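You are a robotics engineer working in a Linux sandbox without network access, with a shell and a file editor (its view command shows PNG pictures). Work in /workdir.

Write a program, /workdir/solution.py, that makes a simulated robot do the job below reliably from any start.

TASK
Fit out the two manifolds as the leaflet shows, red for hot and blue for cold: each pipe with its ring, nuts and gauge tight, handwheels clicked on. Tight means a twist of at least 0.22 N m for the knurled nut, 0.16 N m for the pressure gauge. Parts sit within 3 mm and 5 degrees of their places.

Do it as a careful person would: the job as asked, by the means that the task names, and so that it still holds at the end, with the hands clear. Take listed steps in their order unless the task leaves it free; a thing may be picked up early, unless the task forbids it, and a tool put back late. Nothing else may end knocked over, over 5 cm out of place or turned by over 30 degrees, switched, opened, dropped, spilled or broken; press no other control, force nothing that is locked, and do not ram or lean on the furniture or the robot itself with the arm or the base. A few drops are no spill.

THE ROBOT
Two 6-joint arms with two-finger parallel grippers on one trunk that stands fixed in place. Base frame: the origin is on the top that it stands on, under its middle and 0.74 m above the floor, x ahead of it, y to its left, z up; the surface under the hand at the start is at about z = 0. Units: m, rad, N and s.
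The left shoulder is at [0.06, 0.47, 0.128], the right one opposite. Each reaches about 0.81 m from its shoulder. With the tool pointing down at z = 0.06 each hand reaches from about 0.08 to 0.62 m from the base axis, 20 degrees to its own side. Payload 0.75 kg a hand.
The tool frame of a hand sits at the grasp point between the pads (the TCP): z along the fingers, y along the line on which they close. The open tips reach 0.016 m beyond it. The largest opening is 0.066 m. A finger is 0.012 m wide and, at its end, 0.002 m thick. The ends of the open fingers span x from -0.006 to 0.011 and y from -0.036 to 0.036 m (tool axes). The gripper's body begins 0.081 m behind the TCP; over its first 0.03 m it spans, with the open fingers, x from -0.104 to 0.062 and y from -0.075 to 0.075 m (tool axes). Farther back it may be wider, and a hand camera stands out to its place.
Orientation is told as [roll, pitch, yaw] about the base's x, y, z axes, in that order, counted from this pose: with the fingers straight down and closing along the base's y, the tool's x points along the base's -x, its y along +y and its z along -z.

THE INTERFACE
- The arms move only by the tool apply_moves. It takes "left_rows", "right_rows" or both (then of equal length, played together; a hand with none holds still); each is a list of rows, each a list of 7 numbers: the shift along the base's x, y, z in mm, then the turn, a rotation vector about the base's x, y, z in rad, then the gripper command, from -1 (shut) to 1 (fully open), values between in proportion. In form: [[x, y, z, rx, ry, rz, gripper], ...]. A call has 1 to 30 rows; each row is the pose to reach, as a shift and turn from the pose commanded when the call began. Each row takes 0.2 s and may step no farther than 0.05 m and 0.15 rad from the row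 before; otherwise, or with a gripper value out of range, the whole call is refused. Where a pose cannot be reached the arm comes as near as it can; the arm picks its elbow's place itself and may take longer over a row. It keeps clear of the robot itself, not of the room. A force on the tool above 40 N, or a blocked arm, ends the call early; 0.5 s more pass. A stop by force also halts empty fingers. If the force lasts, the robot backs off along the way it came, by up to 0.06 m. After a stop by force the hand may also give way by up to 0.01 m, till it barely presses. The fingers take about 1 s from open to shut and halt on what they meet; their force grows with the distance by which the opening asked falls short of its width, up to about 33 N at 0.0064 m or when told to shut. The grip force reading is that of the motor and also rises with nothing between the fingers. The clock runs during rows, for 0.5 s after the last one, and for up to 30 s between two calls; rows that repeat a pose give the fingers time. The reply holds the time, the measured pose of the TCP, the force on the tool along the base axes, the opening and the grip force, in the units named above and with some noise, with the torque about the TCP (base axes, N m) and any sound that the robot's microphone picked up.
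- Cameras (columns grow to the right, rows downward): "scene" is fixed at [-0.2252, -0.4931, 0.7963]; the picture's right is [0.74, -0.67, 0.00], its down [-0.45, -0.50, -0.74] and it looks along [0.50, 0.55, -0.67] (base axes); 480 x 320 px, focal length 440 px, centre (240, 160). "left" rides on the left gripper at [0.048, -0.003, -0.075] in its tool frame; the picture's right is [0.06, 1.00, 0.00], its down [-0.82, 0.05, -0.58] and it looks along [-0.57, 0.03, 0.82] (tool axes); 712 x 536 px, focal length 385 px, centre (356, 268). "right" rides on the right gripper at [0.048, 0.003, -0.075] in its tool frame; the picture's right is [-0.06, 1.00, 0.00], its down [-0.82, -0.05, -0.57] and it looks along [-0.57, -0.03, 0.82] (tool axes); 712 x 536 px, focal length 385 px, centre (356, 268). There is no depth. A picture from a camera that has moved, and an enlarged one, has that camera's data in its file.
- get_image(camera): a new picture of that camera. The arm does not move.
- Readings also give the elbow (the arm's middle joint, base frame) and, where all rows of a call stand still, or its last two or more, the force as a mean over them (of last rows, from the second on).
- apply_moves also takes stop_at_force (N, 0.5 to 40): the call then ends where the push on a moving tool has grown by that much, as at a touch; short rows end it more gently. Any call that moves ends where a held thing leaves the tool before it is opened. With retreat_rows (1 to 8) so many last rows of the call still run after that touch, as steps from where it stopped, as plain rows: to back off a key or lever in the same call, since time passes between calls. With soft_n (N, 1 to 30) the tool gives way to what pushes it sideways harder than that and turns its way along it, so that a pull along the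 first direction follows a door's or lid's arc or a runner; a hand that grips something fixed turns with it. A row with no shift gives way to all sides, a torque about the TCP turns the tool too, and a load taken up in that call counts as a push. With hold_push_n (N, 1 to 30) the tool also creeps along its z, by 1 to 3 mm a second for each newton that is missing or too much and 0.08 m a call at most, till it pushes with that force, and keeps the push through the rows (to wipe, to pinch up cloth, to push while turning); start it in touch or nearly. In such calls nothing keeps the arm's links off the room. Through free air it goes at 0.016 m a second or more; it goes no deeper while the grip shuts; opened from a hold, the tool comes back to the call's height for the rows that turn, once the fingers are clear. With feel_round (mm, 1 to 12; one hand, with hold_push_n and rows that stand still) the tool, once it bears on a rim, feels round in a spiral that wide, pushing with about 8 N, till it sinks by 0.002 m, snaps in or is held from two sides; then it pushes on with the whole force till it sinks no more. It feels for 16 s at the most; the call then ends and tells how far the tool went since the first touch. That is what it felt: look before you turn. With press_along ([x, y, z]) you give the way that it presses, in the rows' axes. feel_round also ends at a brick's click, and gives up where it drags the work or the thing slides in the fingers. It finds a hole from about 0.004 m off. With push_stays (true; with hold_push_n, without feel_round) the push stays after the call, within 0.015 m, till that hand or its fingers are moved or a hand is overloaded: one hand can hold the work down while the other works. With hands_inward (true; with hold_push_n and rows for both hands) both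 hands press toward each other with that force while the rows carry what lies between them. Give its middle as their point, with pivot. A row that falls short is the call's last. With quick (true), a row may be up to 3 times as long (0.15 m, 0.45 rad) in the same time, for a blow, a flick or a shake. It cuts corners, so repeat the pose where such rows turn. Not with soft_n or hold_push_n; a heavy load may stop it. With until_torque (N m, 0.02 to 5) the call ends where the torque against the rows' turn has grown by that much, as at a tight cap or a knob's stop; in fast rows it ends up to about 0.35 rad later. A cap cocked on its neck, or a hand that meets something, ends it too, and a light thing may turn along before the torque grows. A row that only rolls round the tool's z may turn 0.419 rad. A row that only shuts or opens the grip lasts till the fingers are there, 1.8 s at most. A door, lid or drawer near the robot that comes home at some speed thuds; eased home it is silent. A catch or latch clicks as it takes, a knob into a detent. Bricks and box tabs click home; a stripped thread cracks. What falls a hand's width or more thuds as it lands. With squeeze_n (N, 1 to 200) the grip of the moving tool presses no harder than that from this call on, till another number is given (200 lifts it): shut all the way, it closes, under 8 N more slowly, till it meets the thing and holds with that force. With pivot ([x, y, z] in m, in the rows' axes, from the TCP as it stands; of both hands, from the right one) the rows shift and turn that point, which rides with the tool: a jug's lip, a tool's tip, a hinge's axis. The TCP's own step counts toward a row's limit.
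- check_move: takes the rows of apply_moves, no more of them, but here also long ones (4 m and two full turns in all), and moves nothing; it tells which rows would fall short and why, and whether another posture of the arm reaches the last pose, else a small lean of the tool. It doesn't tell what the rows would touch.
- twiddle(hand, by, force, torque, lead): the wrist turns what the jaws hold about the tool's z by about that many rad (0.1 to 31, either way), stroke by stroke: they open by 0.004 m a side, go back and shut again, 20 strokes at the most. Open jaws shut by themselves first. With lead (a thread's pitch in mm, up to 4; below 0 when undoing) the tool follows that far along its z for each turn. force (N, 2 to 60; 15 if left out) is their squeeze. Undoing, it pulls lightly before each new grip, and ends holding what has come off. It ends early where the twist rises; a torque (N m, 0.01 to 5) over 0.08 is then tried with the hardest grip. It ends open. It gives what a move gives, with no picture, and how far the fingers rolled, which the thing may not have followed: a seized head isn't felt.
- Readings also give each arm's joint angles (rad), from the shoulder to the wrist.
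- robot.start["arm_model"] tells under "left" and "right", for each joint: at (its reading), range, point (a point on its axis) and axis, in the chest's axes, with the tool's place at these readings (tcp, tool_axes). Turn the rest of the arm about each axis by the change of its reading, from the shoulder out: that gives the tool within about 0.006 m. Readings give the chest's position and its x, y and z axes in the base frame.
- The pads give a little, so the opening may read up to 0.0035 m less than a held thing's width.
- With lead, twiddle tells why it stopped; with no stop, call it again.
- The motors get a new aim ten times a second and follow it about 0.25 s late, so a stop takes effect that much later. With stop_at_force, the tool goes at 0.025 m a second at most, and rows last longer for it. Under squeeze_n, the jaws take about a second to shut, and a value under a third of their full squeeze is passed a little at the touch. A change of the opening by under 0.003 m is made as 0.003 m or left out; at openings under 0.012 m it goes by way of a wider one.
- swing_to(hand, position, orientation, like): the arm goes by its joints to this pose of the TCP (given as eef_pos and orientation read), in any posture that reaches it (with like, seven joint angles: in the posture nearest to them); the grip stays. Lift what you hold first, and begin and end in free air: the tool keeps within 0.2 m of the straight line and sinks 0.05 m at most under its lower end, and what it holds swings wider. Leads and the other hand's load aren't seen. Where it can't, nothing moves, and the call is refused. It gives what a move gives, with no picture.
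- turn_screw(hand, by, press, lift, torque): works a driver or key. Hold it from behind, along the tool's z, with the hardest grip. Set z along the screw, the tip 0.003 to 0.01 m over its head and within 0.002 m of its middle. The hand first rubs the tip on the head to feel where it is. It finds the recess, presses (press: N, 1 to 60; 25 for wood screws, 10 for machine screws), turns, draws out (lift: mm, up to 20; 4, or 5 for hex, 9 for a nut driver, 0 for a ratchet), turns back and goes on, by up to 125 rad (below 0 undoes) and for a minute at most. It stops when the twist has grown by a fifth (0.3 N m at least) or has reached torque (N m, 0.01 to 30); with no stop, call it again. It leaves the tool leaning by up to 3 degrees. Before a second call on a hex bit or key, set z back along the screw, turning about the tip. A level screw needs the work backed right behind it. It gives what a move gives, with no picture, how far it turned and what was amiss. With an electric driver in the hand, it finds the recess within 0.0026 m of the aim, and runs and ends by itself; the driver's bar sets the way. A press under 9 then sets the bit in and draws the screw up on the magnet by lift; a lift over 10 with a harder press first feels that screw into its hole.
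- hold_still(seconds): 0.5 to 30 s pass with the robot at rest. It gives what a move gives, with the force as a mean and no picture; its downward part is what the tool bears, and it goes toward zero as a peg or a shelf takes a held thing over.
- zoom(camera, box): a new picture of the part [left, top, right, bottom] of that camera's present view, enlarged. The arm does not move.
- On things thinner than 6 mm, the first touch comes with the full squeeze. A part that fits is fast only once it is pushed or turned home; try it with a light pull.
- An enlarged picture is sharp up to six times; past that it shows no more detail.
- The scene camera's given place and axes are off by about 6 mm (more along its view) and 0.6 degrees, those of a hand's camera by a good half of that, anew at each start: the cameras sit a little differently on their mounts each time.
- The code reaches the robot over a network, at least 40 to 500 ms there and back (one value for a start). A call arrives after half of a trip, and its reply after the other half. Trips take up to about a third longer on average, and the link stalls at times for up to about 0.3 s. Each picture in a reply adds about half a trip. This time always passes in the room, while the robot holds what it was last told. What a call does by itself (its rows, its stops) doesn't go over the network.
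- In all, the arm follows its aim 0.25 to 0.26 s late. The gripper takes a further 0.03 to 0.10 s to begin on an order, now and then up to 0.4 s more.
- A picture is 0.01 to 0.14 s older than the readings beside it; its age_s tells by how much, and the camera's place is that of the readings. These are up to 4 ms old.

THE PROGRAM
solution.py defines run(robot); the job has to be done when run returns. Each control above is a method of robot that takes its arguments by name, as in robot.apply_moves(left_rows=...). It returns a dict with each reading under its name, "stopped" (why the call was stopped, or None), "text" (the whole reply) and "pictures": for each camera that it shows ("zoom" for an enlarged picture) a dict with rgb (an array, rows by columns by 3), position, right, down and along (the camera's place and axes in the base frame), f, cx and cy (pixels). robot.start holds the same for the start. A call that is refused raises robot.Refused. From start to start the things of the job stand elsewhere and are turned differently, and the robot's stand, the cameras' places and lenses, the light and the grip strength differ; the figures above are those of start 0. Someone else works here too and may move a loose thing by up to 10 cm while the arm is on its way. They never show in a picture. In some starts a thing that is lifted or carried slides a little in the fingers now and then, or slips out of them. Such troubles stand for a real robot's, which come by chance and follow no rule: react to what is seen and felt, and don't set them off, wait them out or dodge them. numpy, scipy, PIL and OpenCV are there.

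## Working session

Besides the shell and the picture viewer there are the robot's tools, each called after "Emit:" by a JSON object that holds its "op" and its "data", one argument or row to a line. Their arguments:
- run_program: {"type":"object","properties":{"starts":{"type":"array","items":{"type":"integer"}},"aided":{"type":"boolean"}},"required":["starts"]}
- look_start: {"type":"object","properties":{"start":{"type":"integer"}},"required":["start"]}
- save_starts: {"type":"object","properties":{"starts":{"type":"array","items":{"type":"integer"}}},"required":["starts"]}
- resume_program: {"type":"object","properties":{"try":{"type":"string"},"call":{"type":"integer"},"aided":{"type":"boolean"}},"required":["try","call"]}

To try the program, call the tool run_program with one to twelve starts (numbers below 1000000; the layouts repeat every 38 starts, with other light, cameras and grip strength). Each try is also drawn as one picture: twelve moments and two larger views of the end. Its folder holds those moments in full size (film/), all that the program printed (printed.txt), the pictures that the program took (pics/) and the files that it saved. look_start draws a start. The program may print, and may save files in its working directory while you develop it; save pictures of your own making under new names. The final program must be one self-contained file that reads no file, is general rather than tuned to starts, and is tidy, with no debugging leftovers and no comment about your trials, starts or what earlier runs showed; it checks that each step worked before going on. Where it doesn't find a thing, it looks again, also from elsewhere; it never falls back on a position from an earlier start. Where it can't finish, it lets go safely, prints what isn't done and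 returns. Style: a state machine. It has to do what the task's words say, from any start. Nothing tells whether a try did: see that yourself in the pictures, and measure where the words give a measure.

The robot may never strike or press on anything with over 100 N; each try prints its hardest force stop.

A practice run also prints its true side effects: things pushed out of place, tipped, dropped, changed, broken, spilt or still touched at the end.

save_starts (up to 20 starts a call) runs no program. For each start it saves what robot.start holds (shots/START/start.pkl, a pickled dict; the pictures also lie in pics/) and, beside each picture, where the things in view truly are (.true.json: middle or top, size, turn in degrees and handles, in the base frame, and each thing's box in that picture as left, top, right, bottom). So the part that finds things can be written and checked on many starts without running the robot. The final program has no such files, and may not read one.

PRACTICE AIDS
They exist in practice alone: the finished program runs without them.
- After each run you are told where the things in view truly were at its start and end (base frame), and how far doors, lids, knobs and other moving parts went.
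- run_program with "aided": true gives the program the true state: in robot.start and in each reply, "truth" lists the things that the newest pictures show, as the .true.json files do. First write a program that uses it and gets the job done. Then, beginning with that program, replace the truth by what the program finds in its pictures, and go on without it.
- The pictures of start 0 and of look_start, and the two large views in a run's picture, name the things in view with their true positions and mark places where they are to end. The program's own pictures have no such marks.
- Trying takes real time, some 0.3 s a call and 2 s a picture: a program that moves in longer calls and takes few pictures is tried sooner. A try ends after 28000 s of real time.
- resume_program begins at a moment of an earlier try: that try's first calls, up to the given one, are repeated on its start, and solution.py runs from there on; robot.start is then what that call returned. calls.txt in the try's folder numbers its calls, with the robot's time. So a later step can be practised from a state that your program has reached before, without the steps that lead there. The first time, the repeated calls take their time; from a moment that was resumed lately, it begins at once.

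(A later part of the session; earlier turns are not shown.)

View /workdir/v/a.png

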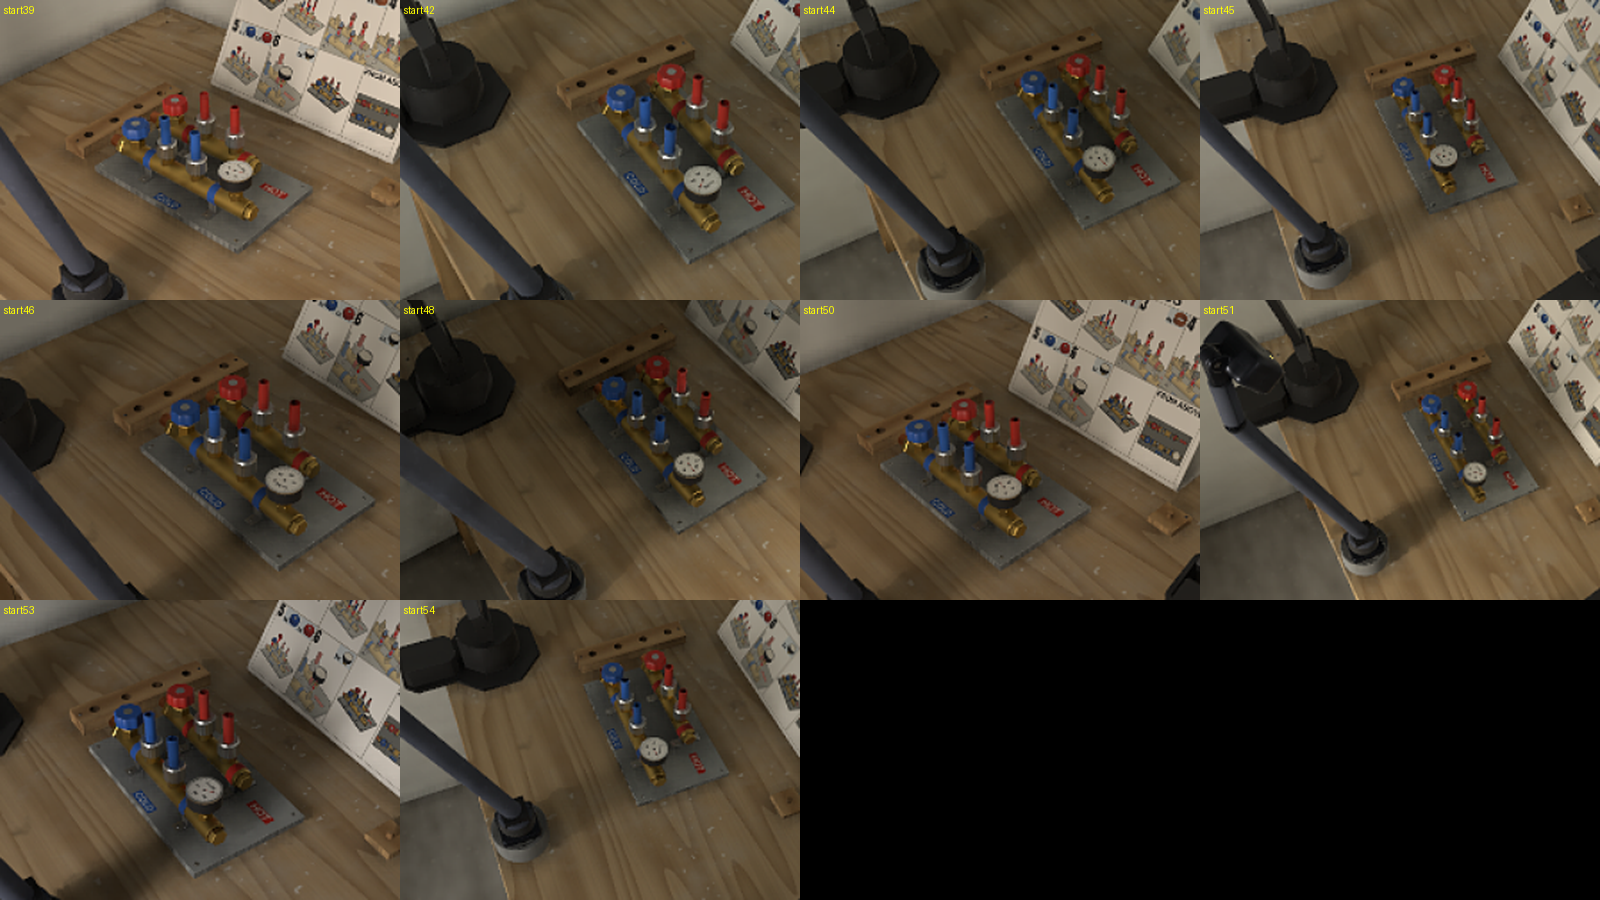

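```bash
cd /workdir; cat src/55_table.py src/60_plan.py
```

```text
# ---------------------------------------------------------------- the table and what stands on it

class Part:
    def __init__(self, kind, T, score=1.0):
        self.kind, self.T, self.score = kind, T, score

    @property
    def at(self):
        return self.T[:3, 3]

    @property
    def axis(self):
        return self.T[:3, 2]

    @property
    def rest(self):
        """How high its middle is over what it lies on."""
        return min(self.kind.rests, key=lambda rest: abs(rest[0] - lean(self.axis)))[1]

    def rod(self):
        return self.at - self.kind.half * self.axis, self.at + self.kind.half * self.axis, self.kind.radius


def quality(view, eye, points):
    """How well a picture, were it taken from that pose, shows the points: best from near and from above."""
    seen = carry(inverse(eye), points)
    distance = norm(seen)
    steepness = (eye[2, 3] - points[..., 2]) / distance
    return view.sees(view.pixel(seen)) * (seen[..., 2] > 0.04) * np.minimum(0.35 / distance, 1.5) * steepness ** 2


def disc(radius):
    return cv2.getStructuringElement(cv2.MORPH_ELLIPSE, (2 * radius + 1, 2 * radius + 1))


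class Table:
    """Maps where bare wood was seen and which parts are where, and gives the heights that the hands must clear.

    'failed' are the tool's poses at which work on the present seat has gone wrong.
    """
    CELL, CORNER, SIZE = 0.003, np.array([-0.06, -0.72]), (290, 540)
    STEEPNESS, BLOCK_HEIGHT, TALLEST, ELBOW_ROOM, REACH = 2.5, 0.03, 0.22, 0.165, 0.7
    RACK_TOP, RACK_HALF = 0.022, (0.036, 0.026)

    def __init__(self, calibration):
        self.calibration, self.loose, self.mounted, self.failed = calibration, [], [], []
        self.cells = grid(*(self.CORNER[k] + self.CELL * np.arange(self.SIZE[k]) for k in (0, 1)), [0])
        self.seen, self.wood, self.warmth = np.zeros((3, len(self.cells)), np.float32)
        self.trodden, self.holes = np.zeros(self.SIZE, np.uint8), []
        self.ground = self.walls(self.trodden)

    def cell(self, points):
        return np.round((points[..., :2] - self.CORNER) / self.CELL).astype(int).clip(0, np.subtract(self.SIZE, 1))

    def on_plate(self, points, margin=0.0):
        return np.all(abs(carry(inverse(self.calibration.plate), points)[..., :2]) < np.add(PLATE_HALF, margin), -1)

    def on_rack(self, points, margin=0.0):
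        """The rack is known by the holes in which pipes were seen to stand."""
        if len(self.holes) < 2:
            return np.zeros(points.shape[:-1], bool)
        a, b = max(itertools.combinations(self.holes, 2), key=lambda pair: norm(pair[0] - pair[1]))
        along = about_z(np.arctan2(*(b - a)[1::-1]))
        offsets = abs((points - (a + b) / 2) @ along)[..., :2] - (norm(b - a) / 2, 0)
        return np.all(offsets < np.add(self.RACK_HALF, margin), -1)

    def rods(self, but=None):
        parts = [part.rod() for part in self.loose + self.mounted if part is not but]
        return moved_rods(self.calibration.plate, MANIFOLDS.rods) + parts

    def rods_around(self, place):
        """What may hide a part at that place: all but itself and what it sits on."""
        return [(a, b, radius) for a, b, radius in self.rods() if norm((a + b - 2 * place)[:2]) > 0.03]

    def walls(self, bare):
        """A wall may stand to either side, beyond the shoulders and the last bare wood."""
        y = self.cells[:, 1].reshape(self.SIZE)
        known = [arm.shoulder[1] + arm.sign * self.ELBOW_ROOM for arm in self.calibration.arms]
        known += y[0, bare.sum(0) > 15].tolist()
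        return ((y < min(known)) | (y > max(known))).astype(np.float32)

    def survey(self, view):
        """Notes where a picture shows wood. Wooden blocks show by their warmer colour."""
        weight = quality(view, view.eye, self.cells)
        pixels = view.pixel(carry(inverse(view.eye), self.cells + 0.008 * Z))
        r, g, b = view.sample(cv2.blur(view.rgb, (3, 3)), pixels).T
        total = r + g + b + 8
        brown, red = (r - b) / total, (r - g) / total
        wood = weight * ((brown > 0.05) & (brown < 0.27) & (red > 0.015) & (red < 0.62 * brown) & (total > 50))
        self.seen += weight
        if (wood > 0.3).sum() > 500:
            self.wood += wood
            self.warmth += wood * (brown + red - np.median((brown + red)[wood > 0.3]))

    def tread(self, part, margin):
        """Takes the table to be bare that far around a part."""
        ends = [self.cell(end)[::-1].tolist() for end in part.rod()[:2]]
        cv2.line(self.trodden, *ends, 1, 2 * int((part.kind.radius + margin) / self.CELL) + 1)

    def map(self):
        """Whatever is neither bare wood nor a known thing may rise steeply."""
        for part in self.loose:
            self.tread(part, 0.01)
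            standing = part.kind in PIPES.values() and part.axis[2] > 0.99 and part.score > 0.6
            if standing and all(norm(part.at - hole) > 0.03 for hole in self.holes):
                self.holes.append(part.at.copy())
        known = self.on_plate(self.cells, 0.008) | self.on_rack(self.cells, 0.008) | (self.cells[:, 0] < 0.02)
        known |= self.on_plate(self.cells, 0.045) & self.on_rack(self.cells, 0.045)
        for arm in self.calibration.arms:
            known |= norm((self.cells - arm.shoulder)[:, :2]) < BASE_RADIUS + 0.03
        wood = (self.wood > np.maximum(0.25 * self.seen, 0.08)).reshape(self.SIZE)
        bare = cv2.medianBlur(self.trodden | wood | known.reshape(self.SIZE), 5)
        bare = cv2.morphologyEx(bare, cv2.MORPH_OPEN, disc(2))
        _, regions, stats, _ = cv2.connectedComponentsWithStats(bare)
        bare &= stats[regions, cv2.CC_STAT_AREA] > 2000
        warm = (~known & (self.warmth > 0.055 * self.wood + 1e-3)).reshape(self.SIZE) & (1 - self.trodden)
        blocks = self.BLOCK_HEIGHT * cv2.morphologyEx(warm, cv2.MORPH_OPEN, disc(4))
        cones = np.minimum(self.STEEPNESS * self.CELL * cv2.distanceTransform(1 - bare, cv2.DIST_L2, 5), self.TALLEST)
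        rack = self.RACK_TOP * self.on_rack(self.cells).reshape(self.SIZE)
        self.ground = np.maximum.reduce([cones, blocks, rack, self.walls(bare & wood)]).astype(np.float32)

    def heights(self, but=None, spare=None):
        """The obstacles, but for one part and for what stands upright within 2 cm of the place 'spare'."""
        heights = self.ground.copy()
        if but is None or not self.on_plate(but.at):
            heights = np.maximum(heights, PLATE_TOP * self.on_plate(self.cells).reshape(self.SIZE), dtype=np.float32)
        robot = [(arm.shoulder * (1, 1, 0), arm.shoulder * (1, 1, 0) + top * Z, radius) for arm in self.calibration.arms
                 for top, radius in ((0.027, BASE_RADIUS), (0.17, TURRET_RADIUS))] + [(0 * Z, Z, MAST_RADIUS)]
        for a, b, radius in self.rods(but) + robot:
            if spare is None or max(norm((a - spare)[:2]), norm((b - spare)[:2])) > 0.02:
                stamp = np.zeros(self.SIZE, np.float32)
                top = max(a[2], b[2]) + radius * norm(unit(b - a)[:2])
                cv2.line(stamp, self.cell(a)[::-1].tolist(), self.cell(b)[::-1].tolist(), top, round(2 * radius / self.CELL))
                heights = np.maximum(heights, stamp)
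        return heights

    # -- finding parts

    def rate(self, views, kind, T, reach, covers=()):
        """Tries shifts of a part along the table, and gives the one that most of its edges bear out."""
        rods = self.rods_around(T[:3, 3])
        rated = [(quality(view, view.eye, T[:3, 3]), view) for view in views]
        rated = sorted((item for item in rated if item[0] > 0.05), key=lambda item: -item[0])[:5]
        rated = [item for item in rated if not hidden(T[None, :3, 3], item[1].eye[:3, 3], rods)[0]]
        for step, count in ((reach / 5, 5), (reach / 15, 2)):
            shifts = grid(*[step * np.arange(-count, count + 1)] * 2, [0])
            shown, matched = np.full(len(shifts), 4.0), np.zeros(len(shifts))
            for weight, view in rated:
                counts = view.match(kind.shape, inverse(view.eye) @ T, shifts @ view.eye[:3, :3], covers)
                shown, matched = shown + weight ** 2 * counts[0], matched + weight ** 2 * counts[1]
            scores = matched / shown
            T = shifted(T, shifts[np.argmax(scores - 0.2 * norm(shifts))])
        return Part(kind, T, scores.max())

    def blobs(self, views, kind, colour, height):
        """Where patches of that colour and about the kind's size are, if they are at that height."""
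        places, end = [], np.pi * kind.radius ** 2
        for view in views:
            _, _, stats, middles = cv2.connectedComponentsWithStats(view.paint(colour))
            rays = view.ray(middles) @ view.eye[:3, :3].T
            depths = (height - view.eye[2, 3]) / np.minimum(rays[:, 2], -1e-3)
            areas = stats[:, cv2.CC_STAT_AREA] * (depths / view.f) ** 2
            found = view.eye[:3, 3] + rays * depths[:, None]
            likely = (areas > 0.2 * end) & (areas < 2 * end + 8 * kind.radius * kind.half)
            near = np.min([norm((found - arm.shoulder)[:, :2]) for arm in self.calibration.arms], 0) < self.REACH
            for place in found[likely & near & (quality(view, view.eye, found) > 0.15)]:
                if self.ground[tuple(self.cell(place))] < 0.07 and all(norm(place - other) > 0.007 for other in places):
                    places.append(place)
        return places

    def spot(self, fresh, views, kind, rests):
        """All in the fresh views that may be a part of that kind lying in one of those ways, the likeliest first."""
        found = []
        for angle, height in rests:
            colour, face = (kind.colour, kind.face) if angle < 1.2 else (kind.back, 0)
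            for place in self.blobs(fresh, kind, colour, height + face * np.cos(angle)):
                if hidden(place[None] * (1, 1, 0), place + Z, self.rods())[0]:
                    continue
                for yaw in np.arange(0, np.pi * (2 - kind.two_way), np.pi / 12) if np.sin(angle) > 0.1 else [0]:
                    axes = about_z(yaw) @ about_y(angle)
                    at = place - face * axes[:, 2]
                    for floor in (0, PLATE_TOP) if self.on_plate(at, 0.01) else (0,):
                        found.append(self.rate(views, kind, pose(axes, at + floor * Z), 0.014))
        free = [part for part in found if not hidden(part.at[None], part.at + Z, self.rods())[0]
                and (part.at[2] > part.rest + PLATE_TOP / 2) == self.on_plate(part.at)]
        return sorted(free, key=lambda part: -part.score)

    def examine(self, view, part, reach):
        """Fits a part in a close picture, within 'reach' of where it is thought to be."""
        rods = [rod for rod in self.rods(part) if norm(rod[0] + rod[1] - 2 * part.at) > 0.02]
        rough = self.rate([view], part.kind, part.T, reach, moved_rods(inverse(part.T), rods))
        upright = abs(part.axis[2]) > 0.99
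        sway = 0.01 if upright else 0.15
        spread = np.diag([2 * MM, 2 * MM, 1.5 * MM, sway, sway, 0.2])
        fit = view.best_fit(part.kind.shape, inverse(view.eye) @ rough.T, spread, moved_rods(inverse(rough.T), rods))
        T = view.eye @ fit.T
        axes = part.T[:3, :3] if upright else about_z(np.arctan2(T[1, 2], T[0, 2])) @ about_y(lean(T[:3, 2]))
        return Part(part.kind, pose(axes, T[:3, 3]), (rough.score + fit.share) / 2)

    def seated(self, view, part):
        """Whether a part shows on its seat. A red pipe's edge on brass looks like a thin ring, so a ring's face must show."""
        found = self.examine(view, part, 0.003)
        if part.kind is not RING:
            return found.score > 0.5
        face = carry(found.T, np.r_[CIRCLE * 0.0103 + 0.0045 * Z, CIRCLE * 0.0112 + 0.002 * Z])
        rods = [found.rod(), (found.at, found.at + 0.056 * Z, 0.0085)]
        pixels = view.pixel(carry(inverse(view.eye), face[~hidden(face, view.eye[:3, 3], rods)]))
        return found.score > 0.6 and view.sample(view.paint(COPPER), pixels).sum() > 0.53 * view.sees(pixels).sum()


# ---------------------------------------------------------------- planning

PINCH, TIPS = np.array([3.5, 0, 11]) * MM, 0.016
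BODY = np.r_[grid(np.linspace(-0.104, 0.062, 15), np.linspace(-0.075, 0.075, 13), [-0.079]),
             grid(np.linspace(-0.104, 0.062, 5), np.linspace(-0.075, 0.075, 5), [-0.111]),
             grid([0.04, 0.068], [-0.022, 0, 0.022], [-0.066, -0.09])]
LINK = 0.035 * np.r_[np.eye(3), -np.eye(3)]
HAND_BALLS = np.array([(x, side * y, z, radius) for side in (1, -1) for x, y, z, radius in
                       ((2, 22, 4, 18), (-29, 25, -74, 27), (2, 30, -54, 37))]) * MM
STEEPEST, HOVER, HIGHEST, RELAY_COST = 1.05, 0.045, 0.32, 2.5


@functools.lru_cache(32)
def finger_points(opening):
    one = np.vstack([grid(np.linspace(max(-1.5 - 0.37 * t, -25), min(9 + 0.2 * t, 22), 3),
                          (0.1 * t, min(2 + 0.42 * t, 9 + 0.25 * t)), [-t]) for t in (0, 5, 10, 16, 24, 33, 43, 54, 66, 80)])
    one = one * MM + (0, opening / 2, TIPS)
    return np.r_[one, one * (1, -1, 1)]


def part_points(kind, hold):
    rim = CIRCLE[::3] * kind.radius
    return carry(hold, np.r_[rim + kind.half * Z, rim - kind.half * Z])


def hold_at(kind, angle):
    """The pose in the tool of a part that is held with its axis at that angle to the fingers."""
    return pose(about_y(angle) @ DOWN, PINCH) @ pose(at=-kind.pinch * Z)


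def tilt(tool):
    return lean(-tool[:3, 2])


def parking(arm):
    return pose(DOWN, arm.shoulder * (1, 1, 0) + (0.28, -0.03 * arm.sign, 0.3))


def hover_over(tool):
    return shifted(tool, HOVER * unit(Z - tool[:3, 2]))


def raised(tool, rise, aside=0.0):
    """The pose so much higher, and drawn back until a pipe under the held part is so far 'aside' of it for the camera."""
    ahead = tool[:3, 0] * (1, 1, 0)
    return shifted(tool, rise * Z - (aside and aside + 0.025 * tool[2, 0]) * ahead / (ahead @ ahead))


def leeway(arm, tool):
    """How much nearer the arm would let its hand come to its own base or to the mast."""
    balls = carry(tool, HAND_BALLS[:, :3])
    return min((norm(balls - centre) - HAND_BALLS[:, 3]).min() - radius
               for centre, radius in (((*arm.shoulder[:2], 0.054), 0.105), (0.042 * Z, 0.049)))


def ladder(arm, T, top):
    """Joint angles that lift the tool from T to that height, drawing it in or out where the arm needs that."""
    rungs = []
    while T[2, 3] < top - 0.002:
        T = shifted(T, min(0.012 + 0.006 * len(rungs), 0.028, top - T[2, 3]) * Z)
        outward = unit((T[:3, 3] - arm.shoulder) * (1, 1, 0))
        choices = (shifted(T, k * MM * outward) for k in (0, -5, 5, -10, 10, -20, 20, -35, 35))
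        T = next((choice for choice in choices if arm.reaches(choice)), None)
        if T is None:
            break
        rungs.append((T[2, 3], arm.joints(T)))
    return rungs


class Terrain:
    """A height map, and the poses and routes that keep a hand clear of it."""
    MARGINS = np.array([-3, -1, 0, 1, 2, 3, 5, 7, 10])

    def __init__(self, table, but=None, spare=None):
        self.table, self.heights = table, table.heights(but, spare)
        heights = np.where(self.heights > 0, self.heights, np.float32(-1))
        self.layers = np.array([(cv2.dilate if k > 0 else cv2.erode)(heights, disc(abs(k))) + k * table.CELL
                                for k in self.MARGINS.tolist()])

    def clearance(self, points):
        i, j = self.table.cell(points).T
        return np.r_[-6, self.MARGINS][(points[:, 2] > self.layers[:, i, j]).all(1).sum()] * self.table.CELL

    def crowding(self, arm, tool, fingers, passing=False):
        """Near 0 with room to spare, 4 at a touch, more in a collision. Fingers need more room in passing."""
        q = arm.backward(tool)
        places = arm.chain(q)[0]
        corner = arm.shoulder + 0.3 * (about_z(q[0]) @ about_y(q[1]))[:, 2]
        links = np.r_[np.linspace(places[2], places[3], 7), [carry(tool, -0.15 * Z), corner]]
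        body = np.r_[carry(tool, BODY), (links[:, None] + LINK).reshape(-1, 3)]
        fingers = carry(tool, fingers)
        wide = min(self.clearance(body), body[:, 2].min())
        if passing:
            return 4 * np.exp(-min(wide, self.clearance(fingers), fingers[:, 2].min()) / 0.007)
        return 4 * np.exp(-np.array([wide / 0.007, self.clearance(fingers) / 0.003, leeway(arm, tool) / 0.006])).sum()

    def route(self, arm, goal, fingers):
        """The joint path to a pose: straight up, across at the lowest height with room, straight down."""
        start = arm.tool()
        ups, downs = ([(T[2, 3], q)] + ladder(arm, T, HIGHEST) for T, q in ((start, arm.q), (goal, arm.joints(goal))))
        best = np.inf, None
        for height in np.arange(min(start[2, 3], goal[2, 3]), HIGHEST + 0.05, 0.025):
            up, down = ([q for _, q in rungs[:1 + sum(z < height - 0.004 for z, _ in rungs)]] for rungs in (ups, downs))
            swing = np.linspace(up[-1], down[-1], int(abs((down[-1] - up[-1]) * (1, 1, 1, 0.5, 0.5, 0.2)).max() / 0.04) + 2)
            cost = sum(self.crowding(arm, arm.forward(q + arm.errors[:6]), fingers, True) - 0.054 for q in swing)
            if cost + 3 * height < best[0]:
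                best = cost + 3 * height, up[1:] + up[-1:] + down[-1:] + down[::-1]
            if cost < 0.1:
                break
        return best[1]

    def rate(self, arm, tool, opening, *above):
        """The cost of working at a pose that is reached from the poses 'above'."""
        if tilt(tool) > STEEPEST or not (arm.reaches(tool, 0.06) and all(arm.reaches(T, 0.04) for T in above)):
            return np.inf
        q, fingers = arm.backward(tool), finger_points(opening)
        stretch = max(0.95 - min(arm.backward(T)[2] for T in (tool, *above)), 0) / 0.3
        failures = sum(norm(gap(tool, other) * (30, 30, 30, 1, 1, 1)) < 0.5 for other in self.table.failed)
        return (max(self.crowding(arm, T, fingers) for T in (tool, above[0])) + 1.5 * failures
                + 0.8 * tilt(tool) ** 2 + stretch ** 2 + 0.03 * q[5] ** 2 + 3 * max(abs(q[5]) - 2.5, 0))

    def grasps(self, arm, part):
        """For each angle in the hand, the cheapest way to take a part: cost, tool pose and the part's pose in it."""
        kind, found = part.kind, []
        floor = PLATE_TOP * self.table.on_plate(part.at)
        for angle in np.arange(-3, 3.01, 0.2):
            best = np.inf, None, None
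            for flip, spin in itertools.product((np.eye(3), DOWN)[:1 + kind.two_way], SPINS):
                T = part.T @ pose(flip @ about_z(spin))
                tool = T @ inverse(hold_at(kind, angle))
                if tilt(tool) < STEEPEST and abs(tool[2, 1]) < 0.2:
                    lift = max(floor + MM - carry(tool, finger_points(kind.opening))[:, 2].min(), 0)
                    tool = shifted(tool, lift * Z)
                    cost = self.rate(arm, tool, kind.opening, hover_over(tool)) + (lift / 0.004) ** 2
                    if cost < best[0]:
                        best = cost, tool, inverse(tool) @ T
            if best[0] < np.inf:
                found.append(best)
        return found

    def placing(self, arm, kind, hold, middle, rise, aside=0.0):
        """The cheapest way to bring a held part down, its z up and its middle at a place: cost and tool pose."""
        tools = [pose(about_z(spin), middle) @ inverse(hold) for spin in SPINS]
        return min(((self.rate(arm, tool, kind.opening, raised(tool, rise, aside), raised(tool, rise)), tool)
                    for tool in tools), key=lambda item: item[0])

    def clearings(self, mounter):
        """Free places on the table where the mounting arm can take a part from straight above, the best first."""
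        room = cv2.distanceTransform((self.heights == 0).astype(np.uint8), cv2.DIST_L2, 5).ravel() * self.table.CELL
        cells = self.table.cells
        reach = norm((cells - mounter.shoulder)[:, :2])
        worth = np.minimum(room, 0.06) - 0.05 * norm(cells - self.table.calibration.plate[:3, 3])
        worth[(reach < 0.25) | (reach > 0.53) | (cells[:, 0] < 0.1) | (room < 0.035)] = -1
        places = []
        while len(places) < 12 and worth.max() > -1:
            places.append(cells[worth.argmax()])
            worth[norm(cells - places[-1]) < 0.05] = -1
        return places

    def setting_down(self, arm, part, hold, places):
        """The cheapest way to put a held part in one of the clearings, upright or more so than it lay: cost and tool pose."""
        best = np.inf, None
        for angle, height in part.kind.rests:
            righted = pose(about_y(angle * np.sign(hold[0, 2])) @ hold[:3, :3], hold[:3, 3])
            if angle and angle > lean(part.axis) - 0.3 or tilt(righted) > STEEPEST:
                continue
            for rank, place in enumerate(places):
                extra = 0.1 * rank + RELAY_COST * angle
                if best[0] < extra + 0.8 * tilt(righted) ** 2 + 0.5:
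                    break
                cost, tool = self.placing(arm, part.kind, righted, place + height * Z, HOVER)
                best = min(best, (cost + extra, tool), key=lambda item: item[0])
        return best


class Scout:
    """Picks the poses from which a hand's camera shows most of what has not been seen well yet."""

    def __init__(self, table, arms):
        self.table, self.cells = table, grid(np.arange(0, 0.72, 0.025), np.arange(-0.5, 0.8, 0.025), [0])
        self.lookouts = {arm: self.find_lookouts(arm) for arm in arms}
        self.shown = {arm: np.array([quality(arm.camera.sample, T @ arm.camera.mount, self.cells)
                                     for T in self.lookouts[arm]], np.float32) for arm in arms}
        self.focus(np.zeros(3), 1)

    @staticmethod
    def find_lookouts(arm):
        found = []
        for heading, reach, pitch, roll in grid(np.radians(np.arange(-75, 16, 15)) * arm.sign, [0.24, 0.32, 0.4, 0.47],
                                                [-0.3, 0, 0.3], [-2.6, -1.5, 0, 1.5, 2.6]):
            T = pose(about_z(heading) @ about_y(-pitch) @ about_z(roll) @ DOWN,
                     arm.shoulder * (1, 1, 0) + about_z(heading) @ (reach, 0, 0.28))
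            if arm.reaches(T, 0.1):
                found.append(T)
        return found

    def focus(self, centre, radius):
        """Forgets the pictures so far, and wants to see the table around a place."""
        self.need = 1 / (1 + (norm((self.cells - centre)[:, :2]) / radius) ** 4)
        self.views, self.used, self.rounds = [], 0, 0

    def best(self, arm, terrain, need):
        """The gain and the pose of the arm's best lookout that is clear of the terrain."""
        gains = self.shown[arm] @ need
        for k, T in enumerate(self.lookouts[arm]):
            gains[k] *= 1 - 0.03 * abs(arm.backward(T) - arm.q).sum()
            gains[k] *= all(view.arm is not arm or norm(gap(view.eye, T @ arm.camera.mount) * (8, 8, 8, 1, 1, 1)) > 0.4
                            for view in self.views)
        for k in np.argsort(-gains):
            if terrain.crowding(arm, self.lookouts[arm][k], finger_points(FULL_OPENING), True) < 0.3:
                return gains[k], self.lookouts[arm][k]
        raise Halt('no lookout is clear')

    def note(self, view):
        self.views.append(view)
        shown = ~hidden(self.cells + 0.015 * Z, view.eye[:3, 3], self.table.rods())
        self.need *= 1 - 0.6 * shown * np.minimum(quality(view, view.eye, self.cells), 1)
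```

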